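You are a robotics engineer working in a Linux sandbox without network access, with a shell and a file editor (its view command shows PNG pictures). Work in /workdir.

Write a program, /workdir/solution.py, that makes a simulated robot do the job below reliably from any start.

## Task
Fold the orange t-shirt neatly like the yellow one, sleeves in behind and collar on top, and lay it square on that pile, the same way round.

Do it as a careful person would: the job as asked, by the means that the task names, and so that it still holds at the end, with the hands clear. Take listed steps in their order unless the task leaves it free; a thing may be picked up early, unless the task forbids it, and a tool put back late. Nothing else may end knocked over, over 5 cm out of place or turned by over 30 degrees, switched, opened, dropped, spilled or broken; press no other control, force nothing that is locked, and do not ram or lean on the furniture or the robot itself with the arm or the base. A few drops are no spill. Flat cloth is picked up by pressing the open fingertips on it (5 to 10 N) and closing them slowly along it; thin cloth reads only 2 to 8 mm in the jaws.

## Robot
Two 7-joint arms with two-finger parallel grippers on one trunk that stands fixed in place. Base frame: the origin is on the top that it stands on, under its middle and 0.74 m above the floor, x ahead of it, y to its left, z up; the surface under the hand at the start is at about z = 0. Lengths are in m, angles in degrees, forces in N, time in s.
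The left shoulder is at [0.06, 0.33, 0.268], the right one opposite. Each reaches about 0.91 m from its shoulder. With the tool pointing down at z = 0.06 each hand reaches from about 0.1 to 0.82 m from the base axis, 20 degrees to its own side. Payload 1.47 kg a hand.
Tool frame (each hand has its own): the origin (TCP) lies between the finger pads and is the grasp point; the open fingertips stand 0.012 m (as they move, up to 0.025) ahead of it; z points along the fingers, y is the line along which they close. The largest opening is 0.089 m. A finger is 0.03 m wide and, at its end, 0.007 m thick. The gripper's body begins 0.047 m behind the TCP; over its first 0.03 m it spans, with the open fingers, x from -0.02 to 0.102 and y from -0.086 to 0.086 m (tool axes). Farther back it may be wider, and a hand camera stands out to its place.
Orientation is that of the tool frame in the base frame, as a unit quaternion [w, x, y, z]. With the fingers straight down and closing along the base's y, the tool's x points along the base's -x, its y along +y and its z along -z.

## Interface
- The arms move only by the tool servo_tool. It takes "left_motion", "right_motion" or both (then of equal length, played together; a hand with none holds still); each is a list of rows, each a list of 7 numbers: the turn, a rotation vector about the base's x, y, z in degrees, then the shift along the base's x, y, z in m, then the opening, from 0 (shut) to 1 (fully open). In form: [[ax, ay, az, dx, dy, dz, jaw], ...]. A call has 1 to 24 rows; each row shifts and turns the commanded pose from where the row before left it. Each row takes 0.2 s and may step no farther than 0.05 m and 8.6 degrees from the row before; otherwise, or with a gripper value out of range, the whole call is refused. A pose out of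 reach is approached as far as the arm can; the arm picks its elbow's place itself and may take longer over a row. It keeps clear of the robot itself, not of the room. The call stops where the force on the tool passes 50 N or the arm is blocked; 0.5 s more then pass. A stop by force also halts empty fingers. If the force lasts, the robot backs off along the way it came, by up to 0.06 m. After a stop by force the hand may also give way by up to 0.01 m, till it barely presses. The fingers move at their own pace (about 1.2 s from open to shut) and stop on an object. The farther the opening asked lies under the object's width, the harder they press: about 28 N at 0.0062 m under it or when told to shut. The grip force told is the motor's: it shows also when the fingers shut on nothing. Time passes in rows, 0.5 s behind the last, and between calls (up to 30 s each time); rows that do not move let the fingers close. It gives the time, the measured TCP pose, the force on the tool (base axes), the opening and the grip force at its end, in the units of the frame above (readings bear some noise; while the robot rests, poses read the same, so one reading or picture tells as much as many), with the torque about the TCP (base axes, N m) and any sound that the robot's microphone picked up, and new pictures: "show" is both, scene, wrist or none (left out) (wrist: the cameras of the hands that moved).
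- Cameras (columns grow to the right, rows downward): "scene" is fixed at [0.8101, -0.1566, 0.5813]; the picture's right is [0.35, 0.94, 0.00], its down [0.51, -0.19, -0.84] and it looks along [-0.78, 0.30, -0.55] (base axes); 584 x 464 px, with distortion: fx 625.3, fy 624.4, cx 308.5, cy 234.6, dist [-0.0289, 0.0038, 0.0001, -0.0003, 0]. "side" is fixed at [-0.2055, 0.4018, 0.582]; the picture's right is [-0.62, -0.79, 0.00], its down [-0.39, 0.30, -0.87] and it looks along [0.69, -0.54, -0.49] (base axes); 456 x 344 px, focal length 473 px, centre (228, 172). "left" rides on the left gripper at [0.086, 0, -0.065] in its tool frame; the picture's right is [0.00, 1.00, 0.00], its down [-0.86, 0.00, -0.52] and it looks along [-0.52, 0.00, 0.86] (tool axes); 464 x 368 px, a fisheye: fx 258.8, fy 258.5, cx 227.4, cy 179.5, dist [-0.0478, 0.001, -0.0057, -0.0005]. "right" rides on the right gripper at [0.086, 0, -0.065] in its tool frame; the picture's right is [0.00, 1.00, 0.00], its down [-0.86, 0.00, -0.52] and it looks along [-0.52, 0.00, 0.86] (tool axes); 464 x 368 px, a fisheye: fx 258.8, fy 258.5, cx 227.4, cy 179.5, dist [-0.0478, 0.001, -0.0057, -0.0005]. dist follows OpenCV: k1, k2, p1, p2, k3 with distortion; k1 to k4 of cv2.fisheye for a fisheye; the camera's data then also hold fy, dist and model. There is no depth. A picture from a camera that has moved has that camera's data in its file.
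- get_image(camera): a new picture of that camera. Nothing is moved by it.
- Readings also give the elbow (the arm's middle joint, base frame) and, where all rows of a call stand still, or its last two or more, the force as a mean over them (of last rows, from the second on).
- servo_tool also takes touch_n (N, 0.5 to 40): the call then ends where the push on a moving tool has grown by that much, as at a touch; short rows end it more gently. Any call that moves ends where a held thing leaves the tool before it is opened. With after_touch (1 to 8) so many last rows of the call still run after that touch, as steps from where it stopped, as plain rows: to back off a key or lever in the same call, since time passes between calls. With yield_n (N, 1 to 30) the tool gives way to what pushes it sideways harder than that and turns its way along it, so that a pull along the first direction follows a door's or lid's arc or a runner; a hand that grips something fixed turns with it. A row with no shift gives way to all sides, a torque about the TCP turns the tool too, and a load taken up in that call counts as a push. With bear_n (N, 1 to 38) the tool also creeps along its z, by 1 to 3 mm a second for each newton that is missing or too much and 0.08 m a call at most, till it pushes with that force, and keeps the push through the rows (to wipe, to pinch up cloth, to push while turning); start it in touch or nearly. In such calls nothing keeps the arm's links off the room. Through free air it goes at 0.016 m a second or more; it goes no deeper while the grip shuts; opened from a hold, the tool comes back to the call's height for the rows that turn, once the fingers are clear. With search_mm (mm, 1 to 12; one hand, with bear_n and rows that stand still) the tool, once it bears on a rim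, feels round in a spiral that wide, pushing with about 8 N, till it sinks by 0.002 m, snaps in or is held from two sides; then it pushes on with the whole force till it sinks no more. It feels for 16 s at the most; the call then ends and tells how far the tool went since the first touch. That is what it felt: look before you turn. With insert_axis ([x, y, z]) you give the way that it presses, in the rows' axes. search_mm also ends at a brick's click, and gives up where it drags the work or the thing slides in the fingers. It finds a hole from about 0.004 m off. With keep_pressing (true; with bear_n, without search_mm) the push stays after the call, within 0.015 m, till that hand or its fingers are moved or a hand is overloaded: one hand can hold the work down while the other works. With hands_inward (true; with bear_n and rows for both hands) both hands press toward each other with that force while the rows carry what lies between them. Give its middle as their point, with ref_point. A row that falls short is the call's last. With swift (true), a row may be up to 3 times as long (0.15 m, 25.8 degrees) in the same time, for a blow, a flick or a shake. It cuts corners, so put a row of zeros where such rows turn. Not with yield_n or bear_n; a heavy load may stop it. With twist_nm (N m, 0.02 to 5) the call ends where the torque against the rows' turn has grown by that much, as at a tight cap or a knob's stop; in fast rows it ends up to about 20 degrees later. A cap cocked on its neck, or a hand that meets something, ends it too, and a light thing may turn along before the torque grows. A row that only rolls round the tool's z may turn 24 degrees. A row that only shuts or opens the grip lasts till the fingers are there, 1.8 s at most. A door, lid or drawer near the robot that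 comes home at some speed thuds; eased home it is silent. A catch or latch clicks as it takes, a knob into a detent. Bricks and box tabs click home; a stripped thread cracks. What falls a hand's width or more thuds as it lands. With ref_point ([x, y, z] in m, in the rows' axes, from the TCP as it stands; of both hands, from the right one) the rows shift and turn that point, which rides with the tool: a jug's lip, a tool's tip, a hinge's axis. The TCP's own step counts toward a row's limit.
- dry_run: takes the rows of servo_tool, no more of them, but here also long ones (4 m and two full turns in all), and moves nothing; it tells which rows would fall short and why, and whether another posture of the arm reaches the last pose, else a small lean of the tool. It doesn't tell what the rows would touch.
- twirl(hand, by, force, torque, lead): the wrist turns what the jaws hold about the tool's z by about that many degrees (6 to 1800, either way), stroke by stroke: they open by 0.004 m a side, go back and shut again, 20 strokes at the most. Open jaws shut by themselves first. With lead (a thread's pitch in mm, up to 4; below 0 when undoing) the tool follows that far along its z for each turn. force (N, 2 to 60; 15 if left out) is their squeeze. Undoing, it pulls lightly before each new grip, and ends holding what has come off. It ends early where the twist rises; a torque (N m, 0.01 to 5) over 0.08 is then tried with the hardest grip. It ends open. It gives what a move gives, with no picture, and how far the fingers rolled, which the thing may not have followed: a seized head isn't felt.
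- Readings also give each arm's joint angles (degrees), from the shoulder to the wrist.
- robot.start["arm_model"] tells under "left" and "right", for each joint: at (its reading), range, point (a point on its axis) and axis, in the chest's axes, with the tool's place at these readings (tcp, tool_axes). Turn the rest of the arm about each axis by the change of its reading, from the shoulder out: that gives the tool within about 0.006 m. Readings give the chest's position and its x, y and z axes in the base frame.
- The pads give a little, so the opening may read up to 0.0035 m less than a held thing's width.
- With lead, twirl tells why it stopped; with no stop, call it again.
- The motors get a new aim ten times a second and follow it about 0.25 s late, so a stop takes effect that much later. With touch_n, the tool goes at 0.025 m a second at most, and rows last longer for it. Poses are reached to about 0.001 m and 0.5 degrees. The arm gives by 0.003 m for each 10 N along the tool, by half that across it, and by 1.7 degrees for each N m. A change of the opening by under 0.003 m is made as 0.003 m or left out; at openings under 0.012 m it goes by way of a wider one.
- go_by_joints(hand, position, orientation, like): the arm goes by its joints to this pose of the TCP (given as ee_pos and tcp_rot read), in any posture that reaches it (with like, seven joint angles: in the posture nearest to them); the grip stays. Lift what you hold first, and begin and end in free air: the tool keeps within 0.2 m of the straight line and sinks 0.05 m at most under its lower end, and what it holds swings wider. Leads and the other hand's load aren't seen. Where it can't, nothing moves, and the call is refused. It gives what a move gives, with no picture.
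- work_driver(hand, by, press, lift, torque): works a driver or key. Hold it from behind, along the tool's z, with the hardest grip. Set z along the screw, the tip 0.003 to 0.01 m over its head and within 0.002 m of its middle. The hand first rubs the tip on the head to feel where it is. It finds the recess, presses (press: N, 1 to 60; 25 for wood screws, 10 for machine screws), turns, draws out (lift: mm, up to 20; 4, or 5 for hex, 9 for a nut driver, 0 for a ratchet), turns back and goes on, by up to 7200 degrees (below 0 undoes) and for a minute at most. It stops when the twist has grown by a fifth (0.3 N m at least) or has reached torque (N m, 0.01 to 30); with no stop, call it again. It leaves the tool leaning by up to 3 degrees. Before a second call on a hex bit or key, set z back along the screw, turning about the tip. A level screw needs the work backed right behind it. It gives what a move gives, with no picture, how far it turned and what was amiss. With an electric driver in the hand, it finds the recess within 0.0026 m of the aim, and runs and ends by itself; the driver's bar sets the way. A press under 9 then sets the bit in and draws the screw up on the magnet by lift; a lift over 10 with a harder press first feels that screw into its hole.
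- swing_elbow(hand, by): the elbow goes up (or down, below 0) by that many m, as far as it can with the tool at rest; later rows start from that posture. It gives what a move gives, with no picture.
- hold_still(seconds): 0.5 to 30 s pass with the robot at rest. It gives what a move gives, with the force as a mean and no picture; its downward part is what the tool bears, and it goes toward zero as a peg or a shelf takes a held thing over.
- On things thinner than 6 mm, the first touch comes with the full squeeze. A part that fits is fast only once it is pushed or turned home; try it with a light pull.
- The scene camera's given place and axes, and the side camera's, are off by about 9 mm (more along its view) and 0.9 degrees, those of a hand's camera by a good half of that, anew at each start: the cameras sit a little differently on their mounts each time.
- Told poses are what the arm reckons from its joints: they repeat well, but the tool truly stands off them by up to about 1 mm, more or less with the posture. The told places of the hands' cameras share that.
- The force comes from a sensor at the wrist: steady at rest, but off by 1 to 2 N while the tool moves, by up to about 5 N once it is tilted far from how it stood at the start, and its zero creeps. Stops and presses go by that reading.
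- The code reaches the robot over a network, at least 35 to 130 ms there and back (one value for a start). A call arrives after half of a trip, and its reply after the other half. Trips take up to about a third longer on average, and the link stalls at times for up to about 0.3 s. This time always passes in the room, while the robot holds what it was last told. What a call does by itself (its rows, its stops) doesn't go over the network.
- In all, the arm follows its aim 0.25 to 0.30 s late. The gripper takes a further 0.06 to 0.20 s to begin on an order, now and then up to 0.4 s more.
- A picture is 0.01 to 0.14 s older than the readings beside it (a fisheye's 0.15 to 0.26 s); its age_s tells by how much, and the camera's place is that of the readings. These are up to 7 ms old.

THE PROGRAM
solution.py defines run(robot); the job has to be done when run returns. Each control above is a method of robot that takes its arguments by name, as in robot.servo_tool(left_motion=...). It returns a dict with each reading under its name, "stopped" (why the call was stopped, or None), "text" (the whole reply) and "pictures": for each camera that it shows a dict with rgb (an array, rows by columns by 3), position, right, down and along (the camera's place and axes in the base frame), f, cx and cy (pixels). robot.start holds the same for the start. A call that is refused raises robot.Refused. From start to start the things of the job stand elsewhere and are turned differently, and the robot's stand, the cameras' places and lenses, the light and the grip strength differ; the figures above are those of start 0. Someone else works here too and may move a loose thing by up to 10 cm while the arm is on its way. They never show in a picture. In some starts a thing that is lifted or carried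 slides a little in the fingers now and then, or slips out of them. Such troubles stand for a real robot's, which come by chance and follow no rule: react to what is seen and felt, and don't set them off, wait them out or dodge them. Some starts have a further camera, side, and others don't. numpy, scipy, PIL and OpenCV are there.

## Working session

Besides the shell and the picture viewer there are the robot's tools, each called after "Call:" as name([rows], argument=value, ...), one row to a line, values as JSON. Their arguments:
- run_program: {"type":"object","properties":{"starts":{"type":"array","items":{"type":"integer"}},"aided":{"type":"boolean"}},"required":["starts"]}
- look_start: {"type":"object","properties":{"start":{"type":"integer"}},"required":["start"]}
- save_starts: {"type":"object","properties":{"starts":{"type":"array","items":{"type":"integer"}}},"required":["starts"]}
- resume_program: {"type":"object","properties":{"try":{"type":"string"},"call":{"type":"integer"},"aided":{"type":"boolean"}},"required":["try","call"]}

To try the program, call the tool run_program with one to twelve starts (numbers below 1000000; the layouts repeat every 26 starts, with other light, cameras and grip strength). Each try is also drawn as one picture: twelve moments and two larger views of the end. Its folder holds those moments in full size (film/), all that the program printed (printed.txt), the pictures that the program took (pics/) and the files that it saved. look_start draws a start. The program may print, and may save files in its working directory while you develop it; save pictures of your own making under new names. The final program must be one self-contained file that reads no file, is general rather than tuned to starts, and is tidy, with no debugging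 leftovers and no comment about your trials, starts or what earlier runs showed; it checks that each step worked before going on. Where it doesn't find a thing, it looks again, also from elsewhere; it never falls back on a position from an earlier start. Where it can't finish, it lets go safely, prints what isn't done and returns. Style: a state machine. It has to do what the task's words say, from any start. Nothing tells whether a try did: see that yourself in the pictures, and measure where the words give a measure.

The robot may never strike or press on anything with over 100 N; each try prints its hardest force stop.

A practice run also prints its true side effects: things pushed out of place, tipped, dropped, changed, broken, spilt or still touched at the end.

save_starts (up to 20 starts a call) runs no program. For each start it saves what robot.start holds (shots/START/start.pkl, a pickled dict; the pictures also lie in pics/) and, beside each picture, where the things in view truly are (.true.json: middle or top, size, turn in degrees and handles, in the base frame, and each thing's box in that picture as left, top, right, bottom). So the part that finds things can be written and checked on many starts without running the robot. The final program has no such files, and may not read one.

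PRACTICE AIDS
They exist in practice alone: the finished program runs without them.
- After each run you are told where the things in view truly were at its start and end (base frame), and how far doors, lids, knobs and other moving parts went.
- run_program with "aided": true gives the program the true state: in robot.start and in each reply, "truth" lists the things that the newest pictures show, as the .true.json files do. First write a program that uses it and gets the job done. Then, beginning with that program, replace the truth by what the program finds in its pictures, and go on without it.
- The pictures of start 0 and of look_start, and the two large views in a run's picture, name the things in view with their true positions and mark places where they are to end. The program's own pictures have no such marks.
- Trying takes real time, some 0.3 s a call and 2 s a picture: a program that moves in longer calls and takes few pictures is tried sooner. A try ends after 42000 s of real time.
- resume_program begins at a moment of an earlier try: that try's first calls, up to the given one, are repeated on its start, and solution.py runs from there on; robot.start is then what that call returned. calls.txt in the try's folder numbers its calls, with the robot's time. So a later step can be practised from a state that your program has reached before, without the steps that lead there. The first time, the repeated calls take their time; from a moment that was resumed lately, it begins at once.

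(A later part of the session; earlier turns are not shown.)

```bash
cd /workdir && grep -vE "^  mv|^  pic|^dry|^choose|^pile|^flap|^taut" runs/031_start238/log.txt | cut -c1-170 | uniq -c | head -130
```

```text
      1 STATE prepare 0.0
      1 trims [-0.151  0.631 -0.679 -0.542]
      1 STATE gauge 40.7
      1 felt 0.04
      1 STATE inspect 60.6
      1 fit [ 0.213 -0.264 83.497] [0.995 0.99 ] 0.231 0.271 [0. 0.] print False [0.  0.4 0.  0.  0.  0.  0.  0.9] foldcost 64.313
      1 STATE spread 100.7
      1 hang tips pick [ 0.316 -0.044  0.352 -0.268] start [  0.267  -0.036   0.4   150.      0.125] end [  0.447   0.276   0.04  150.      0.125] (0, 1)
      1 STATE inspect 138.0
      1 fit [ 0.341 -0.028 83.785] [0.942 1.015] 0.453 0.818 [ 0.  28.6] print False [0.7 0.8 0.  0.  0.2 0.  0.4 0.7] foldcost 52.341
      1 STATE spread 162.3
      1 hang hem pick [ 0.221 -0.001  0.459 -0.031] start [ 0.511 -0.111  0.46  45.     0.14 ] end [ 0.214  0.186  0.04  45.     0.14 ] (0, 1)
      1 STATE inspect 205.8
      1 fit [  0.211   0.205 317.662] [1.008 0.996] 0.885 0.976 [28.84 26.76] print False [0.9 1.  0.8 0.6 0.7 0.9 1.  0.9] foldcost 18.227
      1 STATE fold_side 229.7
      1 side [  0.211   0.206 317.607] [1.007 0.996] 0.885 [28.92 26.96] extents [[159, 156, 156, 157, 200, 187, 183], [155, 158, 162, 164, 190, 193, 182]] -0.001 0.425
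      1 STATE fold_side 265.0
      1 side [  0.212   0.218 317.612] [1.007 0.999] 0.834 [ 0.  32.8] extents [[76, 80, 81, 78, 77, 79, 78], [153, 157, 161, 164, 195, 199, 187]] -0.01 0.427
      1 STATE halve 298.4
      1 strip [  0.2     0.212 319.112] 0.159 0.408 1.008 [0.023 0.002 0.01  0.004] extents [[78, 82, 82, 81, 80, 81, 81], [78, 82, 84, 82, 81, 78, 79]]
      1 STATE stack 342.1
      1 packet [  0.365   0.071 319.112] 0.162 0.207 1.001 [0.01  0.003 0.002 0.005]
      1 hang packet pick [0.42  0.109 0.335 0.011] start [ 0.424 -0.11   0.254 15.016  0.065] end [ 0.484 -0.336  0.04  15.016  0.065] (0, 2)
      1 STATE haul 395.0
      1 packet [  0.494  -0.363 101.016] 0.163 0.189 1.017 [0.014 0.009 0.013 0.011]
      1 SETBACK the arms cannot make this move 
      1 STATE inspect 419.0
      1 fit [  0.393  -0.185 278.515] [1.002 1.007] 0.263 0.255 [0. 0.] print True [0.7 0.  0.  0.  0.  0.  0.8 0. ] foldcost 46.86
      1 STATE spread 428.9
      1 hang tips pick [ 0.537 -0.179  0.429 -0.369] start [  0.223   0.023   0.4   135.      0.125] end [  0.478   0.278   0.04  135.      0.125] (0, 0)
      1 STATE inspect 473.0
      1 fit [ 0.383  0.057 67.683] [1.032 0.994] 0.262 0.467 [0. 0.] print False [0.  0.5 0.  0.  0.  0.  0.2 0.7] foldcost 37.337
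      1 STATE spread 484.6
      1 hang edge pick [0.386 0.209 0.398 0.055] start [  0.236  -0.147   0.46  150.      0.14 ] end [  0.447   0.217   0.04  150.      0.14 ] (0, 1)
      1 STATE inspect 524.4
      1 fit [  0.489   0.04  151.776] [0.942 0.962] 0.574 0.713 [49.04  0.  ] print True [0.9 0.9 0.  0.  0.  0.  0.7 0.9] foldcost 33.953
      1 STATE spread 546.2
      1 hang hem pick [ 0.549  0.155  0.421 -0.073] start [ 0.544 -0.134  0.46  75.     0.14 ] end [ 0.139 -0.025  0.04  75.     0.14 ] (0, 1)
      1 STATE inspect 584.6
      1 fit [  0.118  -0.021 345.438] [0.998 1.017] 0.884 0.967 [23.56  4.92] print False [1.  1.  0.8 0.5 0.7 1.  0.9 1. ] foldcost 21.228
      1 STATE fold_side 598.5
      1 side [  0.118  -0.02  345.231] [0.997 1.017] 0.884 [23.44  4.56] extents [[160, 156, 153, 154, 186, 200, 142], [158, 158, 157, 156, 155, 170, 174]] -0.002 0.428
      1 STATE fold_side 638.2
      1 side [  0.115  -0.005 344.467] [0.998 1.021] 0.887 [0.  8.4] extents [[75, 79, 83, 85, 83, 85, 88], [157, 158, 158, 158, 159, 176, 179]] -0.007 0.429
      1 STATE halve 690.2
      1 strip [  0.113   0.001 341.967] 0.163 0.411 0.969 [0.013 0.011 0.01  0.006] extents [[59, 65, 74, 83, 87, 90, 92], [84, 77, 79, 82, 84, 84, 88]]
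      1 SETBACK the cloth slipped from the fingers 
      1 STATE halve 730.6
      1 strip [  0.305  -0.071 345.967] 0.174 0.207 0.987 [0.012 0.006 0.014 0.004] extents [[80, 89, 93, 86, 1, 1, 1], [82, 89, 90, 67, 1, 1, 1]]
      1 STATE inspect 746.2
      1 fit [  0.499  -0.181 169.595] [0.988 0.992] 0.252 0.289 [0. 0.] print False [0.  0.6 0.  0.  0.  0.  0.  0.8] foldcost 49.001
      1 STATE spread 757.3
      1 hang tips pick [ 0.322 -0.013  0.452 -0.185] start [  0.477   0.252   0.4   135.      0.125] end [  0.222  -0.003   0.04  135.      0.125] (0, 0)
      1 STATE inspect 792.8
      1 fit [  0.346  -0.041 183.408] [0.984 0.994] 0.252 0.303 [0. 0.] print False [0.1 0.5 0.  0.  0.  0.  0.  0.8] foldcost 300.0
      1 STATE spread 805.3
      1 hang edge pick [0.14  0.092 0.304 0.094] start [  0.544   0.134   0.46  105.      0.14 ] end [  0.139   0.025   0.04  105.      0.14 ] (0, 0)
      1 STATE inspect 848.9
      1 fit [  0.211   0.2   288.852] [1.04  0.987] 0.33 0.626 [1.4  0.36] print True [0.7 0.5 0.  0.  0.  0.  0.5 0.4] foldcost 22.47
      1 STATE spread 868.1
      1 hang edge pick [ 0.432  0.055  0.226 -0.089] start [  0.211  -0.197   0.46  150.      0.14 ] end [  0.422   0.167   0.04  150.      0.14 ] (0, 1)
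      1 STATE inspect 909.8
      1 fit [ 0.174 -0.076 29.929] [0.964 0.985] 0.451 0.862 [39.76  8.12] print True [0.6 0.9 0.4 0.8 0.  0.9 0.  0.5] foldcost 33.193
      1 STATE spread 928.5
      1 hang edge pick [ 0.144  0.011  0.25  -0.183] start [ 0.547 -0.089  0.46  60.     0.14 ] end [ 0.183  0.122  0.04  60.     0.14 ] (0, 1)
      1 STATE inspect 970.1
      1 fit [  0.169   0.117 330.701] [0.977 1.014] 0.817 0.969 [21.44 27.28] print True [0.9 0.8 0.8 0.9 0.9 0.9 0.8 0.7] foldcost 19.815
      1 STATE spread 982.8
      1 hang hem pick [0.24  0.235 0.108 0.005] start [  0.236  -0.147   0.46  150.      0.14 ] end [  0.447   0.217   0.04  150.      0.14 ] (0, 1)
      1 STATE inspect 1023.1
      1 fit [  0.455   0.234 239.483] [0.98  1.021] 0.892 0.972 [27.48 36.76] print False [1.  1.  0.8 0.6 0.8 0.9 1.  0.9] foldcost 17.165
      1 STATE fold_side 1042.9
      1 side [  0.455   0.233 239.548] [0.978 1.019] 0.895 [27.68 37.12] extents [[155, 153, 155, 154, 186, 200, 146], [150, 152, 155, 158, 198, 207, 152]] -0.001 0.424
      1 STATE fold_side 1070.7
      1 side [  0.473   0.238 237.635] [0.978 1.037] 0.828 [ 0.   41.32] extents [[78, 83, 89, 92, 92, 95, 106], [152, 152, 154, 157, 198, 210, 194]] -0.009 0.434
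      1 STATE halve 1104.4
      1 strip [  0.472   0.245 239.135] 0.167 0.428 0.996 [0.007 0.02  0.005 0.007] extents [[71, 76, 83, 86, 86, 88, 98], [83, 84, 84, 84, 85, 86, 90]]
      1 STATE stack 1141.5
      1 packet [  0.364   0.054 238.635] 0.174 0.205 1.005 [0.009 0.017 0.003 0.003]
      1 hang packet pick [0.416 0.003 0.294 0.077] start [ 0.492 -0.1    0.254  0.016  0.071] end [ 0.492 -0.334  0.04   0.016  0.071] (1, 2)
      1 STATE haul 1194.4
      1 packet [ 0.505 -0.379 81.016] 0.218 0.203 1.003 [0.015 0.01  0.004 0.029]
      1 tow 1 [ 0.507 -0.363  0.037 81.016] [  0.109  -0.488   0.076 -30.001]
      1 STATE check 1248.2
      1 result [0.02  0.013] -10.0 0.185 0.204 0.975 [0.01  0.008 0.015 0.004] beyond [ 0.002 -0.     0.002  0.011] motif -0.004 0.004 astray 0.0
      1 verdict a part of it sticks out; it is not square [0.78 0.45 0.51 1.07 2.   0.   0.19 0.  ]
      1 STATE inspect 1258.9
      1 fit [ -0.049  -0.343 316.398] [0.995 0.992] 0.163 0.299 [0. 0.] print True [0.  0.  0.8 0.6 0.7 0.  0.  0. ] foldcost 300.0
      1 STATE spread 1265.8
      1 SETBACK the arms cannot make this move 
      1 STATE inspect 1313.8
      1 fit [ -0.054  -0.346 317.398] [0.997 0.997] 0.16 0.298 [0. 0.] print True [0.  0.  0.8 0.6 0.7 0.  0.  0. ] foldcost 300.0
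      1 STATE spread 1320.2
      1 right hand would fall short: row 15, 23 (row 15: the arm would meet the other arm; short by 0.02 m and 0.0 degrees; another posture of the arm reaches the last pose)
      1 right hand would fall short: row 11, 19 (row 11: the arm would meet the other arm; short by 0.03 m and 0.0 degrees; another posture of the arm reaches the last pose)
      1 right hand would fall short: row 15, 24 (row 15: the arm would meet the other arm; short by 0.02 m and 0.0 degrees; another posture of the arm reaches the last pose)
      1 right hand would fall short: row 11, 20 (row 11: the arm would meet the other arm; short by 0.03 m and 0.0 degrees; another posture of the arm reaches the last pose)
      1 right hand would fall short: row 16, 24 (row 16: the arm would meet the other arm; short by 0.044 m and 7.0 degrees; another posture of the arm reaches the last pose)
      1 right hand would fall short: row 12, 20 (row 12: the arm would meet the other arm; short by 0.044 m and 7.0 degrees; another posture of the arm reaches the last pose)
      1 right hand would fall short: row 15 (row 15: the arm would meet the other arm; short by 0.02 m and 0.0 degrees; another posture of the arm reaches the last pose)
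      1 right hand would fall short: row 11 (row 11: the arm would meet the other arm; short by 0.03 m and 0.0 degrees; another posture of the arm reaches the last pose)
      1 right hand would fall short: row 16 (row 16: the arm would meet the other arm; short by 0.044 m and 7.0 degrees; another posture of the arm reaches the last pose)
      1 right hand would fall short: row 11, 20 (row 11: the arm would meet the other arm; short by 0.03 m and 0.0 degrees; another posture of the arm reaches the last pose)
      1 right hand would fall short: row 15, 24 (row 15: the arm would meet the other arm; short by 0.02 m and 0.0 degrees; another posture of the arm reaches the last pose)
      1 right hand would fall short: row 11, 20 (row 11: the arm would meet the other arm; short by 0.03 m and 0.0 degrees; another posture of the arm reaches the last pose)
      1 right hand would fall short: row 15, 24 (row 15: the arm would meet the other arm; short by 0.03 m and 0.0 degrees; another posture of the arm reaches the last pose)
      1 right hand would fall short: row 12, 20 (row 12: the arm would meet the other arm; short by 0.044 m and 7.0 degrees; another posture of the arm reaches the last pose)
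      1 right hand would fall short: row 12 (row 12: the arm would meet the other arm; short by 0.043 m and 7.0 degrees; another posture of the arm reaches the last pose)
      1 right hand would fall short: row 14 (row 14: the arm would meet the other arm; short by 0.01 m and 4.0 degrees; another posture of the arm reaches the last pose)
      1 right hand would fall short: row 12 (row 12: the arm would meet the other arm; short by 0.043 m and 7.0 degrees; another posture of the arm reaches the last pose)
      1 right hand would fall short: row 11 (row 11: the arm would meet the other arm; short by 0.026 m and 0.0 degrees; another posture of the arm reaches the last pose)
      1 right hand would fall short: row 14 (row 14: the arm would meet the other arm; short by 0.045 m and 22.0 degrees; another posture of the arm reaches the last pose)
      1 right hand would fall short: row 15 (row 15: the arm would meet the other arm; short by 0.02 m and 0.0 degrees; another posture of the arm reaches the last pose)
      1 right hand would fall short: row 11 (row 11: the arm would meet the other arm; short by 0.03 m and 0.0 degrees; another posture of the arm reaches the last pose)
      1 right hand would fall short: row 14, 24 (row 14: the arm would meet the other arm; short by 0.012 m and 6.0 degrees; another posture of the arm reaches the last pose)
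      1 right hand would fall short: row 12 (row 12: the arm would meet the other arm; short by 0.044 m and 7.0 degrees; another posture of the arm reaches the last pose)
      1 right hand would fall short: row 13 (row 13: the arm would meet the other arm; short by 0.044 m and 8.0 degrees; another posture of the arm reaches the last pose)
      1 right hand would fall short: row 9, 10 (row 9: the arm would meet the other arm; short by 0.005 m and 0.0 degrees; another posture of the arm reaches the last pose)
      1 right hand would fall short: row 13 (row 13: the arm would meet the other arm; short by 0.044 m and 8.0 degrees; another posture of the arm reaches the last pose)
      1 right hand would fall short: row 9 (row 9: the arm would meet the other arm; short by 0.03 m and 0.0 degrees; another posture of the arm reaches the last pose)
      1 right hand would fall short: row 9 (row 9: the arm would meet the other arm; short by 0.027 m and 0.0 degrees; another posture of the arm reaches the last pose)
      1 right hand would fall short: row 12 (row 12: the arm would meet the other arm; short by 0.027 m and 0.0 degrees; another posture of the arm reaches the last pose)
      1 right hand would fall short: row 13 (row 13: the arm would meet the other arm; short by 0.044 m and 9.0 degrees; another posture of the arm reaches the last pose)
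      1 right hand would fall short: row 9 (row 9: the arm would meet the other arm; short by 0.029 m and 0.0 degrees; another posture of the arm reaches the last pose)
      1 right hand would fall short: row 13 (row 13: the arm would meet the other arm; short by 0.044 m and 8.0 degrees; another posture of the arm reaches the last pose)
      1 right hand would fall short: row 9, 10, 11 (row 9: the arm would meet the other arm; short by 0.004 m and 0.0 degrees; another posture of the arm reaches the last pose)
      1 right hand would fall short: row 13 (row 13: the arm would meet the other arm; short by 0.044 m and 8.0 degrees; another posture of the arm reaches the last pose)
      1 right hand would fall short: row 9 (row 9: the arm would meet the other arm; short by 0.005 m and 0.0 degrees; another posture of the arm reaches the last pose)
      1 SETBACK the arms cannot make this move 
      1 STATE inspect 1353.6
```

```bash
cd /workdir && grep -n "passed its limit\|blocked" runs/031_start*/log.txt | cut -c1-520; grep -vE "^  mv|^  pic|^dry|^choose|^pile|^flap|^taut|fall short" runs/031_start238/log.txt | cut -c1-170 | uniq -c | tail -n +88 | head -70
```

```text
runs/031_start235/log.txt:52:  mv t=146 stopped in row 17 (right hand): the arm was blocked (forearm on something outside); the commanded pose is now the measured one | l [252, 347, 82, 134, -11, -1] f[1, -2, -1] w4.8 e[-6, 31, 54] j[-9, -35, 5, 172, 4, 54, -53] SHORT 59 | r [455, 156, 98, 316, -7, -5] f[-2, 3, 0] w4.4 e[32, -21, 37] j[14, 67, 70, 68, -56, 88, -60] SHORT 67
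runs/031_start235/log.txt:53:SETBACK stopped in row 17 (right hand): the arm was blocked (forearm on something outside); the commanded pose is now the measured one 
runs/031_start237/log.txt:172:  mv t=368 stopped in row 1 (right hand): the arm was blocked (arm near the robot's body); the commanded pose is now the measured one touch_n | l [565, 9, 84, 9, 26, 5] f[0, 0, 0] w35.2 e[24, 27, 50] j[10, 30, 30, 111, -60, 38, -90] SHORT 51 | r [327, -77, 84, 204, 27, 12] f[0, 0, 0] w35.2 e[1, -28, 56] j[-5, -16, 61, 170, 15, -7, 18] SHORT 51
runs/031_start237/log.txt:174:  mv t=373 stopped in row 2 (right hand): the arm was blocked (arm near the robot's body); the commanded pose is now the measured one touch_n | r [328, -77, 83, 204, 27, 12] f[0, 0, 0] w35.2 e[1, -28, 56] j[-5, -16, 61, 170, 15, -7, 19] SHORT 49
runs/031_start238/log.txt:338:  mv t=722 stopped in row 2 (left hand): the force on the tool passed its limit at 107 N (the readings are from after the stop); the commanded pose is now the measured one bear_n | l [159, 48, 29, 243, -9, -16] f[2, 1, 2] w17.6 e[1, 30, 56] j[15, -12, 58, 166, 75, 24, 66] | r [103, -67, 30, 244, 0, -1] f[-1, 2, 3] w16.0 e[-6, -32, 54] j[20, -26, 72, 166, 48, 34, -17]
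runs/031_start244/log.txt:206:  mv t=433 stopped in row 5 (left hand): the arm was blocked (arm near the other arm); the commanded pose is now the measured one swift | l [181, 337, 129, 240, -41, 0] f[0, 0, -1] w49.3 e[-1, 34, 56] j[2, -24, -3, 160, -2, 85, 60] SHORT 418 | r [115, 230, 131, 247, -22, 46] f[0, 0, 0] w49.0 e[26, -25, 47] j[9, 43, 70, 139, -2, -12, -6] SHORT 586
runs/031_start245/log.txt:1141:  mv t=2630 stopped in row 3 (left hand): the arm was blocked (arm near the other arm); the commanded pose is now the measured one swift | l [220, 354, 148, 246, -13, -24] f[0, -1, 1] w48.3 e[-10, 30, 52] j[-16, -42, -13, 165, 8, 78, 39] SHORT 397 | r [175, 240, 148, 246, -6, 15] f[0, 0, 1] w49.0 e[16, -21, 52] j[38, 23, 41, 112, -9, 37, 16] SHORT 564
      1 fit [ -0.049  -0.343 316.398] [0.995 0.992] 0.163 0.299 [0. 0.] print True [0.  0.  0.8 0.6 0.7 0.  0.  0. ] foldcost 300.0
      1 STATE spread 1265.8
      1 SETBACK the arms cannot make this move 
      1 STATE inspect 1313.8
      1 fit [ -0.054  -0.346 317.398] [0.997 0.997] 0.16 0.298 [0. 0.] print True [0.  0.  0.8 0.6 0.7 0.  0.  0. ] foldcost 300.0
      1 STATE spread 1320.2
      1 SETBACK the arms cannot make this move 
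      1 STATE inspect 1353.6
      1 fit [ -0.053  -0.342 316.752] [0.996 0.999] 0.163 0.297 [0. 0.] print True [0.  0.  0.8 0.6 0.8 0.  0.  0. ] foldcost 300.0
      1 STATE fetch 1364.4
      1 STATE inspect 1389.8
      1 fit [ 0.179 -0.242 49.451] [0.993 1.028] 0.142 0.307 [0. 0.] print False [0.  0.2 0.6 0.  0.2 0.  0.  0.2] foldcost 38.347
      1 STATE spread 1430.9
      1 hang tips pick [ 0.412  0.101  0.296 -0.323] start [  0.267  -0.036   0.4   150.      0.125] end [  0.447   0.276   0.04  150.      0.125] (0, 1)
      1 STATE inspect 1467.7
      1 fit [ 0.266  0.164 39.94 ] [1.04  0.987] 0.251 0.488 [ 0.   72.32] print False [0.3 0.8 0.  0.  0.  0.  0.2 0.4] foldcost 300.0
      1 STATE spread 1495.5
      1 hang edge pick [0.235 0.304 0.373 0.06 ] start [  0.236  -0.147   0.46  150.      0.14 ] end [  0.447   0.217   0.04  150.      0.14 ] (0, 1)
      1 STATE inspect 1532.1
      1 fit [ 0.34  -0.116 84.447] [0.994 0.971] 0.737 0.942 [26.6  35.52] print False [0.9 0.9 0.5 0.1 0.7 0.  1.  0.9] foldcost 41.778
      1 STATE spread 1552.9
      1 hang hem pick [ 0.201 -0.097  0.481 -0.129] start [ 0.536 -0.086  0.46  45.     0.14 ] end [ 0.239  0.211  0.04  45.     0.14 ] (0, 1)
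      1 STATE inspect 1597.3
      1 fit [  0.226   0.226 318.373] [1.011 1.032] 0.91 0.979 [33.2 35.2] print False [0.9 0.9 0.8 0.8 0.9 0.9 1.  1. ] foldcost 16.455
      1 STATE fold_side 1621.7
      1 side [  0.227   0.227 318.328] [1.011 1.033] 0.917 [32.68 34.84] extents [[160, 157, 158, 157, 201, 196, 188], [160, 159, 159, 161, 202, 199, 189]] -0.007 0.43
      1 STATE fold_side 1658.6
      1 side [  0.222   0.238 318.396] [1.013 1.034] 0.92 [ 0.   38.52] extents [[77, 80, 83, 84, 83, 84, 85], [159, 159, 160, 161, 202, 202, 196]] -0.003 0.431
      1 STATE halve 1692.0
      1 strip [  0.216   0.23  319.896] 0.156 0.416 1.016 [0.011 0.003 0.014 0.004] extents [[79, 80, 81, 81, 79, 78, 79], [78, 81, 82, 80, 80, 78, 79]]
      1 STATE stack 1737.6
      1 packet [  0.381   0.096 318.396] 0.157 0.209 1.006 [0.01  0.003 0.003 0.004]
      1 hang packet pick [0.435 0.132 0.352 0.038] start [ 0.489 -0.096  0.253 -1.27   0.063] end [ 0.484 -0.33   0.04  -1.27   0.063] (1, 1)
      1 STATE haul 1785.2
      1 packet [ 0.545 -0.363 94.73 ] 0.207 0.201 0.967 [0.01  0.003 0.009 0.025]
      1 tow 1 [ 0.544 -0.347  0.037 94.73 ] [  0.098  -0.476   0.076 -31.259]
      1 STATE check 1838.8
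      1 result [0.034 0.019] -15.0 0.195 0.203 0.939 [0.007 0.007 0.018 0.014] beyond [0.015 0.009 0.007 0.023] motif -0.018 0.007 astray 0.003
      1 verdict it stands out over the pile; its size is not the pile's; a part of it sticks out; it is not square [1.66 0.42 1.55 1.3  3.   0.   0.88 0.12]
      1 STATE inspect 1849.5
      1 fit [  0.28   -0.573 122.528] [0.973 0.984] 0.269 0.31 [0. 0.] print True [0.7 0.2 0.  0.  0.  0.  0.8 0. ] foldcost 300.0
      1 STATE spread 1857.3
      1 SETBACK the arms cannot make this move 
      1 STATE inspect 1857.3
      1 fit [  0.279  -0.573 122.391] [0.974 0.982] 0.267 0.31 [0. 0.] print True [0.7 0.2 0.  0.  0.  0.  0.8 0. ] foldcost 300.0
      1 STATE spread 1865.5
      1 hang tips pick [ 0.215 -0.443  0.155 -0.629] start [  0.198  -0.002   0.4   135.      0.125] end [  0.453   0.253   0.04  135.      0.125] (0, 1)
      1 STATE inspect 1921.0
      1 fit [ 0.15   0.174 23.205] [0.991 0.968] 0.32 0.54 [0. 0.] print True [0.  0.7 0.  0.  0.  0.4 0.  1. ] foldcost 300.0
      1 STATE spread 1972.1
      1 hang edge pick [0.178 0.21  0.208 0.054] start [  0.236  -0.147   0.46  150.      0.14 ] end [  0.447   0.217   0.04  150.      0.14 ] (0, 0)
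      1 STATE inspect 2020.8
      5 part
      1 SETBACK no free way for the hands 
      1 STATE inspect 2036.9
      5 part
      1 SETBACK no free way for the hands 
      1 STATE inspect 2049.5
      5 part
      1 SETBACK no free way for the hands 
      1 STATE inspect 2065.6
      5 part
      1 SETBACK no free way for the hands 
      1 STATE inspect 2076.3
      5 part
      1 SETBACK no free way for the hands 
      1 STATE inspect 2089.2
      5 part
      1 SETBACK no free way for the hands 
      1 STATE inspect 2101.9
```

```bash
cd /workdir && sed -n 328,345p runs/031_start238/log.txt | cut -c1-420; echo ....; n=$(grep -n "STATE inspect 2020.8" runs/031_start238/log.txt | cut -d: -f1); sed -n "$((n-6)),$((n+32))p" runs/031_start238/log.txt | cut -c1-330; tail -n 12 runs/031_start238/log.txt | cut -c1-300
```

```text
  mv t=699  swift | l [282, -9, 493, 123, 9, -14] f[1, 1, 0] w88.3 e[-6, 28, 54] j[-8, -33, 39, 98, 28, 92, -22] | r [307, -502, 400, 145, 0, 0] f[0, 1, 0] w88.8 e[-6, -52, 46] j[48, -57, -39, 114, -35, 112, 45]
strip [  0.113   0.001 341.967] 0.163 0.411 0.969 [0.013 0.011 0.01  0.006] extents [[59, 65, 74, 83, 87, 90, 92], [84, 77, 79, 82, 84, 84, 88]]
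  pic 35 strip
choose [[0, 2], [0, 5], [10, 2]]
  mv t=703  swift | l [306, 501, 400, 215, 0, 0] f[1, 1, 0] w88.3 e[-2, 25, 54] j[-44, -33, 6, 118, 4, 94, -4] | r [305, -503, 399, 145, 0, 0] f[0, 2, 0] w88.8 e[-7, -52, 46] j[48, -58, -39, 114, -35, 112, 45]
  mv t=707  joints | l [306, 502, 400, 349, 0, 0] f[1, 1, 0] w88.3 e[-3, 26, 54] j[-36, -32, 1, 118, 0, 94, 133]
  mv t=709  joints | r [306, -502, 400, 126, 0, 0] f[0, 1, 0] w88.8 e[-3, -27, 54] j[-34, -32, 0, 118, 0, 94, 19]
  mv t=715  swift | l [160, 50, 295, 243, -10, -17] f[1, 0, 0] w35.1 e[-15, 36, 48] j[15, -53, 28, 144, 42, 86, 93] | r [102, -67, 294, 242, 0, 1] f[-1, 2, 1] w36.0 e[-16, -40, 46] j[25, -58, 35, 140, 29, 91, -15]
  mv t=718  swift | l [161, 50, 84, 244, -10, -18] f[1, 0, 0] w35.1 e[-9, 33, 53] j[17, -35, 51, 167, 69, 47, 74] | r [102, -67, 82, 242, 0, 1] f[0, 1, 0] w36.0 e[-14, -38, 48] j[26, -48, 64, 165, 54, 56, -20]
  mv t=720  touch_n | l [159, 50, 35, 243, -9, -17] f[1, 1, 0] w35.1 e[0, 30, 56] j[16, -16, 57, 166, 75, 27, 67] | r [102, -68, 33, 244, -1, -1] f[0, 1, 1] w36.0 e[-7, -33, 54] j[22, -27, 71, 166, 49, 35, -18]
  mv t=722 stopped in row 2 (left hand): the force on the tool passed its limit at 107 N (the readings are from after the stop); the commanded pose is now the measured one bear_n | l [159, 48, 29, 243, -9, -16] f[2, 1, 2] w17.6 e[1, 30, 56] j[15, -12, 58, 166, 75, 24, 66] | r [103, -67, 30, 244, 0, -1] f[-1, 2, 3] w16.0 e[-6, -32, 54] j[20, -26, 72, 166, 48, 34, -17]
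  mv t=726  | l [506, -61, 51, 244, 5, -19] f[1, 0, 0] w0.0 e[24, 25, 49] j[18, 32, 22, 115, 4, 20, 96] | r [458, -185, 50, 241, -8, 15] f[-1, 2, 1] w3.6 e[17, -32, 54] j[0, 13, 13, 134, 21, 40, -65]
  mv t=728  | l [506, -61, 51, 244, 5, -19] f[1, 1, 0] w30.8 e[24, 25, 49] j[18, 32, 22, 115, 4, 20, 96] | r [457, -185, 51, 241, -8, 15] f[-1, 2, 1] w30.8 e[17, -32, 54] j[1, 13, 13, 134, 21, 39, -65]
  mv t=730  | l [535, -70, 121, 244, 5, -19] f[0, 1, 0] w30.8 e[23, 26, 50] j[16, 28, 24, 106, 3, 32, 97] | r [486, -195, 121, 241, -8, 15] f[-1, 2, 0] w30.8 e[15, -32, 55] j[-1, 8, 12, 126, 18, 52, -62]
SETBACK the cloth slipped from the fingers 
  mv t=731  | l [534, -70, 140, 244, 5, -19] f[1, 1, 0] w30.8 e[22, 26, 51] j[16, 26, 24, 106, 4, 35, 97] | r [486, -195, 139, 241, -8, 15] f[0, 2, 1] w30.8 e[14, -32, 55] j[-1, 6, 12, 125, 18, 55, -62]
STATE halve 730.6
  mv t=736  swift | l [346, 486, 379, 313, 0, -2] f[1, 0, 0] w30.8 e[-2, 30, 55] j[-24, -28, -4, 118, 0, 90, 105] | r [328, -489, 378, 193, -1, 2] f[0, 1, 0] w30.8 e[-3, -29, 55] j[-25, -30, -5, 120, -1, 92, -42]
....
  mv t=2011 stopped in row 10 (right hand): the force on the tool changed by as much as was asked; the commanded pose now lies on the row's line, as far along as the tool got touch_n | l [155, -87, 498, 149, -3, -21] f[3, -1, -1] w4.3 e[-6, 30, 54] j[4, -32, 42, 96, 37, 93, 21] SHORT 40 | r [316, -202, 499, 148, -7, 18] f[-3, 4,
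  mv t=2012  | l [156, -90, 498, 149, -3, -21] f[3, 0, 0] w4.3 e[-6, 30, 54] j[4, -31, 43, 95, 37, 93, 21] | r [314, -201, 499, 148, -7, 18] f[-2, 3, 1] w3.6 e[-2, -37, 55] j[20, -27, -7, 99, 17, 110, 52]
taut 0.091
  mv t=2017  | l [371, 271, 40, 150, -3, -21] f[2, 0, 0] w4.3 e[10, 33, 56] j[-4, -2, 6, 156, 40, 35, -64] | r [525, 172, 41, 150, -4, 1] f[-2, 2, 1] w3.6 e[26, -14, 38] j[41, 58, 10, 60, -5, 64, 78]
  mv t=2019  | l [372, 270, 40, 150, -3, -21] f[1, 0, 0] w31.2 e[10, 33, 56] j[-4, -2, 6, 156, 40, 35, -64] | r [526, 172, 42, 150, -4, 1] f[-1, 2, 1] w31.6 e[26, -14, 38] j[40, 58, 10, 60, -5, 64, 78]
  mv t=2021  | l [387, 297, 111, 150, -3, -21] f[1, 0, 0] w31.2 e[5, 33, 57] j[-9, -12, 3, 151, 29, 50, -56] | r [539, 197, 110, 150, -4, 2] f[-1, 2, 1] w31.6 e[26, -11, 29] j[46, 76, 8, 16, -4, 90, 78]
STATE inspect 2020.8
dry right hand would fall short: row 2, 3, 4, 5, 6, 7, 8 (row 2: joint 4 at its end (1 is at the shoulder); short by 0.072 m and 7.0 degrees; another posture of the arm reaches the last pose)
dry right hand would fall short: row 1, 2, 3, 4, 5, 6 (row 1: joint 4 at its end (1 is at the shoulder); short by 0.019 m and 4.0 degrees; another posture of the arm reaches the last pose)
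dry right hand would fall short: row 2, 3, 4, 5, 6, 7, 8, 9, 10, 11, 12, 13, 14, 15, 16, 17, 18, 19 (row 2: joint 4 at its end (1 is at the shoulder); short by 0.072 m and 7.0 degrees; another posture of the arm reaches the last pose)
dry right hand would fall short: row 2, 3, 4, 5, 6, 7, 8, 9, 10, 11, 12, 13, 14, 15, 16, 17, 18 (row 2: joint 4 at its end (1 is at the shoulder); short by 0.072 m and 7.0 degrees; another posture of the arm reaches the last pose)
part
dry right hand would fall short: row 1, 2, 3 (row 1: joint 4 at its end (1 is at the shoulder); short by 0.059 m and 7.0 degrees; another posture of the arm reaches the last pose)
dry right hand would fall short: row 1, 2, 3 (row 1: joint 4 at its end (1 is at the shoulder); short by 0.057 m and 7.0 degrees; another posture of the arm reaches the last pose)
dry right hand would fall short: row 1, 2 (row 1: joint 4 at its end (1 is at the shoulder); short by 0.084 m and 16.0 degrees; another posture of the arm reaches the last pose)
dry right hand would fall short: row 1, 2 (row 1: joint 4 at its end (1 is at the shoulder); short by 0.08 m and 10.0 degrees; another posture of the arm reaches the last pose)
dry right hand would fall short: row 1, 2 (row 1: joint 4 at its end (1 is at the shoulder); short by 0.071 m and 9.0 degrees; another posture of the arm reaches the last pose)
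dry right hand would fall short: row 1, 2 (row 1: joint 4 at its end (1 is at the shoulder); short by 0.049 m and 9.0 degrees; another posture of the arm reaches the last pose)
  mv t=2024  | l [459, 393, 318, 130, 4, -25] f[1, 1, 0] w31.2 e[5, 34, 56] j[-12, -12, -10, 117, 23, 82, -76]
dry right hand would fall short: row 2, 3, 4, 5, 6, 7, 8 (row 2: joint 4 at its end (1 is at the shoulder); short by 0.072 m and 7.0 degrees; another posture of the arm reaches the last pose)
dry right hand would fall short: row 2, 3, 4, 5, 6, 7, 8, 9, 10, 11, 12, 13, 14, 15 (row 2: joint 4 at its end (1 is at the shoulder); short by 0.072 m and 7.0 degrees; another posture of the arm reaches the last pose)
dry right hand would fall short: row 2, 3, 4, 5, 6, 7, 8, 9, 10, 11, 12 (row 2: joint 4 at its end (1 is at the shoulder); short by 0.072 m and 7.0 degrees; another posture of the arm reaches the last pose)
dry right hand would fall short: row 2, 3, 4, 5, 6, 7, 8, 9, 10, 11, 12, 13, 14, 15, 16, 17, 18 (row 2: joint 4 at its end (1 is at the shoulder); short by 0.072 m and 7.0 degrees; another posture of the arm reaches the last pose)
part
dry right hand would fall short: row 1, 2 (row 1: joint 4 at its end (1 is at the shoulder); short by 0.068 m and 6.0 degrees; another posture of the arm reaches the last pose)
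dry right hand would fall short: row 1, 2 (row 1: joint 4 at its end (1 is at the shoulder); short by 0.054 m and 10.0 degrees; another posture of the arm reaches the last pose)
dry right hand would fall short: row 1, 2 (row 1: joint 4 at its end (1 is at the shoulder); short by 0.052 m and 12.0 degrees; another posture of the arm reaches the last pose)
dry right hand would fall short: row 1, 2, 3 (row 1: joint 4 at its end (1 is at the shoulder); short by 0.015 m and 5.0 degrees; another posture of the arm reaches the last pose)
dry right hand would fall short: row 1, 2 (row 1: joint 4 at its end (1 is at the shoulder); short by 0.059 m and 11.0 degrees; another posture of the arm reaches the last pose)
dry right hand would fall short: row 1, 2 (row 1: joint 4 at its end (1 is at the shoulder); short by 0.042 m and 7.0 degrees; another posture of the arm reaches the last pose)
  mv t=2028  | l [315, 494, 384, 140, 10, -44] f[1, 1, 0] w31.2 e[2, 34, 56] j[-26, -16, -29, 112, 28, 110, -89]
dry right hand would fall short: row 2, 3, 4, 5, 6, 7, 8 (row 2: joint 4 at its end (1 is at the shoulder); short by 0.072 m and 7.0 degrees; another posture of the arm reaches the last pose)
dry right hand would fall short: row 2, 3, 4, 5, 6, 7, 8, 9, 10, 11, 12, 13, 14 (row 2: joint 4 at its end (1 is at the shoulder); short by 0.072 m and 7.0 degrees; another posture of the arm reaches the last pose)
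dry right hand would fall short: row 2, 3, 4, 5, 6, 7, 8, 9, 10, 11 (row 2: joint 4 at its end (1 is at the shoulder); short by 0.072 m and 7.0 degrees; another posture of the arm reaches the last pose)
dry right hand would fall short: row 2, 3, 4, 5, 6, 7, 8, 9, 10, 11, 12, 13, 14, 15, 16, 17 (row 2: joint 4 at its end (1 is at the shoulder); short by 0.072 m and 7.0 degrees; another posture of the arm reaches the last pose)
part
dry right hand would fall short: row 1, 2, 3 (row 1: joint 4 at its end (1 is at the shoulder); short by 0.065 m and 6.0 degrees; another posture of the arm reaches the last pose)
dry right hand would fall short: row 1, 2 (row 1: joint 4 at its end (1 is at the shoulder); short by 0.063 m and 8.0 degrees; another posture of the arm reaches the last pose)
dry right hand would fall short: row 1, 2 (row 1: joint 4 at its end (1 is at the shoulder); short by 0.081 m and 12.0 degrees; another posture of the arm reaches the last pose)
dry right hand would fall short: row 1, 2, 3, 4, 5, 6, 7, 8 (row 1: joint 4 at its end (1 is at the shoulder); short by 0.001 m and 6.0 degrees; another posture of the arm reaches the last pose)
dry right hand would fall short: row 1, 2, 3, 4, 5, 6, 7, 8, 9 (row 1: joint 4 at its end (1 is at the shoulder); short by 0.001 m and 6.0 degrees; another posture of the arm reaches the last pose)
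dry right hand would fall short: row 8, 9, 10, 11, 12, 13 (row 8: joint 4 at its end (1 is at the shoulder); short by 0.001 m and 6.0 degrees; another posture of the arm reaches the last pose)
part
dry right hand would fall short: row 1, 2 (row 1: joint 4 at its end (1 is at the shoulder); short by 0.109 m and 8.0 degrees; another posture of the arm reaches the last pose)
dry right hand would fall short: row 1, 2 (row 1: joint 4 at its end (1 is at the shoulder); short by 0.084 m and 10.0 degrees; another posture of the arm reaches the last pose)
dry right hand would fall short: row 1, 2 (row 1: joint 4 at its end (1 is at the shoulder); short by 0.08 m and 14.0 degrees; another posture of the arm reaches the last pose)
dry right hand would fall short: row 1, 2 (row 1: joint 4 at its end (1 is at the shoulder); short by 0.076 m and 18.0 degrees; another posture of the arm reaches the last pose)
dry right hand would fall short: row 1, 2 (row 1: joint 4 at its end (1 is at the shoulder); short by 0.089 m and 14.0 degrees; another posture of the arm reaches the last pose)
dry right hand would fall short: row 1, 2 (row 1: joint 4 at its end (1 is at the shoulder); short by 0.062 m and 16.0 degrees; another posture of the arm reaches the last pose)
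  mv t=2184  | l [316, 505, 388, 71, 5, 6] f[0, 0, 0] w31.2 e[-10, 36, 52] j[3, -42, -22, 125, -19, 89, -124]
SETBACK no free way for the hands 
```

```bash
cd /workdir && cat src/2_model.py
```

```text
# ----------------------------------------------------------------------------- model of the arms

HANDS = ("left", "right")
SHOULDERS = np.array([[0.06, 0.33, 0.268], [0.06, -0.33, 0.268]])
UPPER_ARM, FOREARM, HAND_LENGTH, WRIST_OFFSET = 0.298, 0.351, 0.247, 0.076
LEAST_REACH, EASY_REACH = 0.13, 0.615  # from the shoulder to the wrist
LEAST_RADIUS = (0.1, 0.135)  # from the column under the shoulder to the fingers, if they lean at it or past it
WRIST_RANGE = ((-5.0, 343.0), (17.0, 365.0))  # of the yaw, counted from the hand's bearing at its shoulder
MOST_TWIST = 30.0
MOST_PITCH = 33.0
MOST_TILT = 82.0  # beyond this the arm swings its elbow down
HAND_BALLS = np.array([  # x, y, z in the tool frame, and radius
    [0, 0, 0.002, 0.023], [0, 0.03, -0.05, 0.03], [0, -0.03, -0.05, 0.03],
    [0, 0.02, -0.11, 0.04], [0, -0.02, -0.11, 0.04], [-0.042, 0, -0.11, 0.028],
    [0.088, 0, -0.068, 0.025], [0.055, 0, -0.11, 0.02], [0, 0, -0.17, 0.045], [0, 0, -0.24, 0.052]])
ARM_RADII = np.array([0.08, 0.075, 0.085, 0.09, 0.075])  # wrist, forearm twice, elbow, upper arm
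RADII = np.r_[HAND_BALLS[:, 3], ARM_RADII]
BARE_RADII = np.r_[HAND_BALLS[:, 3], ARM_RADII - (0.018, 0.012, 0.01, 0, 0)]  # without what the arms keep between them
STRAY_RADII = BARE_RADII + np.r_[np.zeros(len(HAND_BALLS)), 0, 0.01, 0.025, 0.03, 0]  # the arm places its elbow itself
POST = ((0, 0, 0.03, 0.03, 0.06), (-0.01, 0, 0.1, 0.7, 0.035))  # upright rods: x, y, lowest and highest z, radius
COLUMNS = [((x, y, 0.04, 0.2, 0.055), (x, y, 0.28, 0.28, 0.085)) for x, y, _ in SHOULDERS]
# Evenly scattered changes of a pose: a twist, a lean away from the shoulder and a lean sideways.
LEANS = ((np.outer(np.arange(96), (0.8192, 0.671, 0.5497)) + (0.5, 0.25, 0.5)) % 1 - (0.5, 0.25, 0.5)) * (80, 64, 76)
BLOCKED = 100.0


def tool_axes(poses):
    """The tool's x, y and z for rows of poses."""
    lean, toward = np.radians(norm(poses[:, 4:]))[:, None], unit(poses[:, 4:])
    level = np.stack([-heading(poses[:, 3]), heading(poses[:, 3] + 90)], 1)
    share = (level * toward[:, None]).sum(-1)
    swung = np.dstack([level + (share * (np.cos(lean) - 1))[..., None] * toward[:, None], share * np.sin(lean)])
    return np.concatenate([swung, np.c_[toward * np.sin(lean), -np.cos(lean)][:, None]], 1)


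def attitude(poses):
    return Rotation.from_matrix(tool_axes(np.atleast_2d(poses)).transpose(0, 2, 1))


def wrist_yaw(hand, xy, yaw):
    """The same yaw, counted so that it lies in the range of the wrist."""
    return wrap(yaw, bearing(xy - SHOULDERS[hand, :2]) + np.mean(WRIST_RANGE[hand]))


def stance(hand, xy, z, yaw, tilt=0.0, level=0.0):
    """Poses at these places, leant and twisted no more than the arm needs to get there.

    At level 1 the hand leans only about its closing line, so that both fingertips meet the table.
    """
    xy = np.atleast_2d(xy)
    out = xy - SHOULDERS[hand, :2]
    radius, radial, rise = norm(out), unit(out), z - SHOULDERS[hand, 2]
    lever, skew = np.hypot(HAND_LENGTH, WRIST_OFFSET), np.arctan2(WRIST_OFFSET, HAND_LENGTH)
    span = np.hypot(radius, rise)
    stretch = (span ** 2 + lever ** 2 - EASY_REACH ** 2) / (2 * span * lever)
    least = np.degrees(np.arctan2(rise, radius) + np.arcsin(np.clip(stretch, -1, 1)) - skew)
    most = np.degrees(np.arcsin(np.clip((radius - 0.17) / lever, -1, 1)) - skew)
    tilt = tilt + np.zeros_like(xy)
    given = (tilt * radial).sum(-1)
    more = np.maximum(np.minimum(given, most), least) - given

    low, high = WRIST_RANGE[hand]
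    turn = yaw - bearing(out)
    askew = wrap(2 * turn) / 2
    free = np.degrees(np.arccos(np.clip(abs(np.maximum(np.minimum(0, most), least)) / MOST_PITCH, 0, 1)))
    wanted = np.clip(turn - level * (askew - np.clip(askew, -free, free)), low + 12, high - 12)
    yaw = yaw + np.clip(wanted - turn, -MOST_TWIST, MOST_TWIST)

    ahead = heading(yaw)
    share = (ahead * radial).sum(-1)
    pitch = np.clip((tilt * ahead).sum(-1) + more * share / np.maximum(share ** 2, 0.2), -MOST_PITCH, MOST_PITCH)
    level = np.reshape(level, (-1, 1))
    tilt = (1 - level) * (tilt + more[:, None] * radial) + level * pitch[:, None] * ahead
    return np.c_[xy, z + np.zeros(len(xy)), yaw, tilt]


def pair_stance(pairs, turns, level=0.0, tilt=0.0):
    """Poses of both hands for rows of [x, y, z, bearing from the right hand to the left, half their distance].

    The jaws close across the line between the hands; turns gives each hand's yaw from it in half turns.
    """
    pairs = np.atleast_2d(pairs)
    line = heading(pairs[:, 3])
    apart = np.interp(pairs[:, 4:], (0.075, 0.14), (11, 0))
    dodge = np.interp(pairs[:, 4:], (0.058, 0.09), (13, 0))
    faces_camera = (turns[1] == 1, turns[0] == 0)
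    return np.stack([stance(hand, pairs[:, :2] + side * pairs[:, 4:] * line, pairs[:, 2], pairs[:, 3] + 180 * turns[hand],
                            tilt - side * (apart + dodge * faces_camera[hand]) * line, level)
                     for hand, side in enumerate((1, -1))], 1)


def twists(poses):
    """How far the jaws are twisted from closing across the line between the hands."""
    return wrap(2 * (poses[..., 3] - bearing(poses[:, :1, :2] - poses[:, 1:, :2]))) / 2


def distortion(poses):
    return ((twists(poses) / 30) ** 2).sum(-1)


def pair_at(left, right, z):
    return np.stack([*np.moveaxis((left + right) / 2, -1, 0), np.full(left.shape[:-1], z),
                     wrap(bearing(left - right), 90), norm(left - right) / 2], -1)


def arm_balls(hand, poses):
    """Middles of the balls that cover the hand and the arm, and the distance from shoulder to wrist."""
    axes = tool_axes(poses)
    shoulder, along = SHOULDERS[hand], axes[:, 2]
    flange = poses[:, :3] - HAND_LENGTH * along
    back = unit((shoulder - poses[:, :3]) * [1, 1, 0])
    wrist = flange + WRIST_OFFSET * unit(back - along * (back * along).sum(-1, keepdims=True))
    span, way = norm(wrist - shoulder), unit(wrist - shoulder)
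    foot = np.clip((span ** 2 + UPPER_ARM ** 2 - FOREARM ** 2) / (2 * span), -UPPER_ARM, UPPER_ARM)
    elbow = (shoulder + foot[:, None] * way
             + np.sqrt(UPPER_ARM ** 2 - foot ** 2)[:, None] * unit([0, 0, 1] - way * way[:, 2:]))
    arm = np.stack([wrist, (2 * wrist + elbow) / 3, (wrist + 2 * elbow) / 3, elbow, (elbow + shoulder) / 2], 1)
    grip = poses[:, None, :3] + HAND_BALLS[:, :3] @ axes
    return np.concatenate([grip, arm], 1).astype(np.float32), span


def ball_gaps(balls, others):
    squares = (balls ** 2).sum(-1)[..., :, None] + (others ** 2).sum(-1)[..., None, :] - 2 * balls @ np.swapaxes(others, -1, -2)
    return np.sqrt(np.maximum(squares, 0)) - (RADII[:, None] + RADII).astype(np.float32)


def rod_gap(balls, rods):
    """The least gap between rods and the first so many balls of an arm."""
    xs, ys, zs = np.moveaxis(balls, -1, 0)
    gaps = np.min([np.sqrt((xs - x) ** 2 + (ys - y) ** 2 + (zs - np.clip(zs, low, high)) ** 2) - radius
                   for x, y, low, high, radius in np.array(rods, np.float32)], 0)
    return (gaps - RADII[:balls.shape[-2]]).min(-1)


def tightness(gap, ample, weight=1.0):
    """0 with ample room, the weight where the room ends, BLOCKED and more beyond that."""
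    return weight * np.clip(1 - gap / ample, 0, 3) ** 2 + BLOCKED * (gap < 0) * (1 - np.maximum(gap / ample, -2))


def arm_strain(room, hand, poses):
    """How awkward these poses are for one arm, and its balls."""
    balls, span = arm_balls(hand, poses)
    low, high = WRIST_RANGE[hand]
    out = poses[:, :2] - SHOULDERS[hand, :2]
    turn, tilt = poses[:, 3] - bearing(out), norm(poses[:, 4:])
    least_radius = np.interp(abs((poses[:, 4:] * heading(bearing(out) + 90)).sum(-1)), (0, 15), LEAST_RADIUS)
    strain = (tightness(UPPER_ARM + FOREARM - 0.008 - span, 0.03) + tightness(span - LEAST_REACH, 0.05, 3)
              + tightness(norm(out) - least_radius, 0.05, 3) + tightness(np.minimum(turn - low, high - turn), 30, 3)
              + tightness(rod_gap(balls, POST + COLUMNS[1 - hand]) - 0.005, 0.06, 2)
              + tightness(rod_gap(balls[:, :len(HAND_BALLS)], COLUMNS[hand]) - 0.005, 0.04)
              + tightness(room.tall_gap(balls, STRAY_RADII), 0.05, 2) + tightness(room.low_gap(balls, BARE_RADII), 0.01)
              + tightness(MOST_TILT - tilt, 20) + (tilt / np.interp(poses[:, 2], (0.04, 0.3), (30, 60))) ** 2)
    return strain, balls


def crowding(balls, others):
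    """How awkward it is that the arms with these balls are so near to each other."""
    gaps, above_wrist = ball_gaps(balls, others), len(HAND_BALLS) + 1
    elbow_room = np.minimum(gaps[..., above_wrist:, :].min((-1, -2)), gaps[..., above_wrist:].min((-1, -2)))
    return tightness(gaps.min((-1, -2)), 0.04) + tightness(elbow_room - 0.015, 0.13, 10)


def strain(room, poses):
    """How awkward these poses (rows by hands by 6) are for both arms together."""
    (left, left_balls), (right, right_balls) = (arm_strain(room, hand, poses[:, hand]) for hand in (0, 1))
    return left + right + crowding(left_balls, right_balls)


def leeway(room, poses):
    """The least gaps in these poses: from the arms to what stands about, and from each hand to the other arm."""
    arms, count = [arm_balls(hand, poses[:, hand])[0] for hand in (0, 1)], len(HAND_BALLS)
    about = [np.minimum(room.tall_gap(balls, BARE_RADII), rod_gap(balls[:, :count], POST + COLUMNS[0] + COLUMNS[1]))
             for balls in arms]
    gaps = ball_gaps(*arms)
    return np.minimum(*about), np.minimum(gaps[:, :count].min((1, 2)), gaps[..., :count].min((1, 2)))


def burden(room, poses, care=0.0):
    """The strain of poses of any shape. Care is the weight given to keeping the cloth between the hands straight."""
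    parts = portions(poses.reshape(-1, 2, 6), 2000)
    return np.concatenate([strain(room, part) + care * distortion(part) for part in parts]).reshape(poses.shape[:-2])


def leant(poses, changes, level):
    """Poses twisted and leant further, but kept level as far as asked."""
    poses = np.concatenate([poses[..., :3] + 0 * changes, poses[..., 3:] + changes], -1)
    ahead = heading(poses[..., 3])
    pitch = np.clip((poses[..., 4:] * ahead).sum(-1, keepdims=True), -MOST_PITCH, MOST_PITCH)
    poses[..., 4:] += level * (pitch * ahead - poses[..., 4:])
    return poses


def leanings(room, hand, poses, level):
    """The strain and the balls of one arm in each of these poses, changed by each of the LEANS."""
    outward = np.c_[np.zeros((len(poses), 2)), bearing(poses[:, :2] - SHOULDERS[hand, :2])][:, None]
    changes = np.dstack([np.tile(LEANS[:, 0], (len(poses), 1)), on_table(outward, LEANS[:, 2], LEANS[:, 1])])
    costs, balls = arm_strain(room, hand, leant(poses[:, None], changes, level).reshape(-1, 6))
    return costs.reshape(-1, len(LEANS)), balls.reshape(-1, len(LEANS), *balls.shape[1:])


def relieved(room, poses, level, care):
    """The burdens of poses after each hand in turn has taken the best of the LEANS."""
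    result, rows, own, balls = np.full(len(poses), 9 * BLOCKED), np.arange(len(poses)), [], []
    for hand in (0, 1):
        costs, middles = leanings(room, hand, poses[rows, hand], level)
        costs = costs + care * ((twists(poses[rows])[:, hand, None] + LEANS[:, 0]) / 30) ** 2
        free = costs.min(1) < BLOCKED
        own = [part[free] for part in (*own, np.where(costs < BLOCKED, costs, 9 * BLOCKED))]
        rows, balls = rows[free], [part[free] for part in (*balls, middles)]
        if not len(rows):
            return result
    each, best = np.arange(len(rows)), own[1].argmin(1)
    for hand in (0, 1, 0):
        costs = own[hand] + own[1 - hand][each, best, None] + crowding(balls[hand], balls[1 - hand][each, best, None])
        best = costs.argmin(1)
    result[rows] = costs.min(1)
    return result


def eased(room, legs, count, hands=(0, 1), level=0.0, fixed=0, care=0.0, rounds=14, samples=160):
    """Twist and lean the hands along each leg so that the arms have more room; give the legs and their worst burdens.

    The change passes through count evenly spaced knots, of which the first fixed ones stay as they are.
    """
    rows = np.arange(legs.shape[1])
    blend = np.maximum(1 - abs(np.linspace(0, count - 1, len(rows))[:, None] - np.arange(count)), 0)[:, fixed:]
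    level = np.broadcast_to(level, len(rows))
    free = np.isin((0, 1), hands)[:, None]

    def varied(changes, rows):
        changes = np.einsum("nk,lskhc->lsnhc", blend[rows], changes)
        return leant(legs[:, None, rows], changes * free, level[rows, None, None] * free)

    def costs(changes):
        burdens = burden(room, varied(changes, np.unique(np.linspace(0, rows[-1], 3 * count - 2).round().astype(int))), care)
        return burdens.max(-1) + burdens.mean(-1) + ((changes * free / [30, 60, 60]) ** 2).sum((3, 4)).mean(-1)

    random = np.random.default_rng(0)
    best = middle = np.zeros((len(legs), 1, count - fixed, 2, 3))
    spread = np.full_like(best, 18.0)
    for _ in range(rounds if costs(best).max() > 2 else 0):
        noise = random.standard_normal((samples, *best.shape[2:]))
        tries = np.concatenate([best, np.clip(middle + spread * noise, -45, 45)], 1)
        elite = np.take_along_axis(tries, np.argsort(costs(tries))[:, :samples // 10 + 2, None, None, None], 1)
        best, middle = elite[:, :1], elite.mean(1, keepdims=True)
        spread = 0.6 * elite.std(1, keepdims=True) + 0.4 * spread
    result = varied(best, rows)[:, 0]
    return result, burden(room, result, care).max(-1)


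def eased_path(room, legs, levels, hands=(0, 1), start=None, care=0.0):
    """Ease legs one after another, each beginning as the one before ends; give them and the worst strain."""
    path, worst = [], 0.0
    for leg, level in zip(legs, levels):
        if start is not None:
            leg = leg.copy()
            leg[..., 3:] += np.linspace(1, 0, len(leg))[:, None, None] * (start - leg[0])[:, 3:]
        (leg,), (most,) = eased(room, leg[None], *((2, hands, level, 0) if start is None else (3, hands, level, 1)), care)
        path.append(leg)
        worst, start = max(worst, most), leg[-1]
        if worst >= BLOCKED:
            break
    return path, worst


def variations(room, path, levels, hands, random, care=0.0):
    """Paths in which the hands lean a little otherwise than in this one, as far as the model leaves room."""
    poses, ends = np.concatenate(path), np.cumsum([len(leg) for leg in path])[:-1]
    level = np.concatenate([np.broadcast_to(level, len(leg)) for leg, level in zip(path, levels)])
    free = np.isin((0, 1), hands)[:, None]
    for _ in range(300):
        changes = random.normal(0, (4, 11, 11), (2, 2, 3)) * (random.uniform(size=(2, 2, 1)) < 0.6)
        varied = leant(poses, between(*changes, len(poses)) * free, level[:, None, None] * free)
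        if burden(room, varied, care).max() < BLOCKED:
            yield np.split(varied, ends)
```

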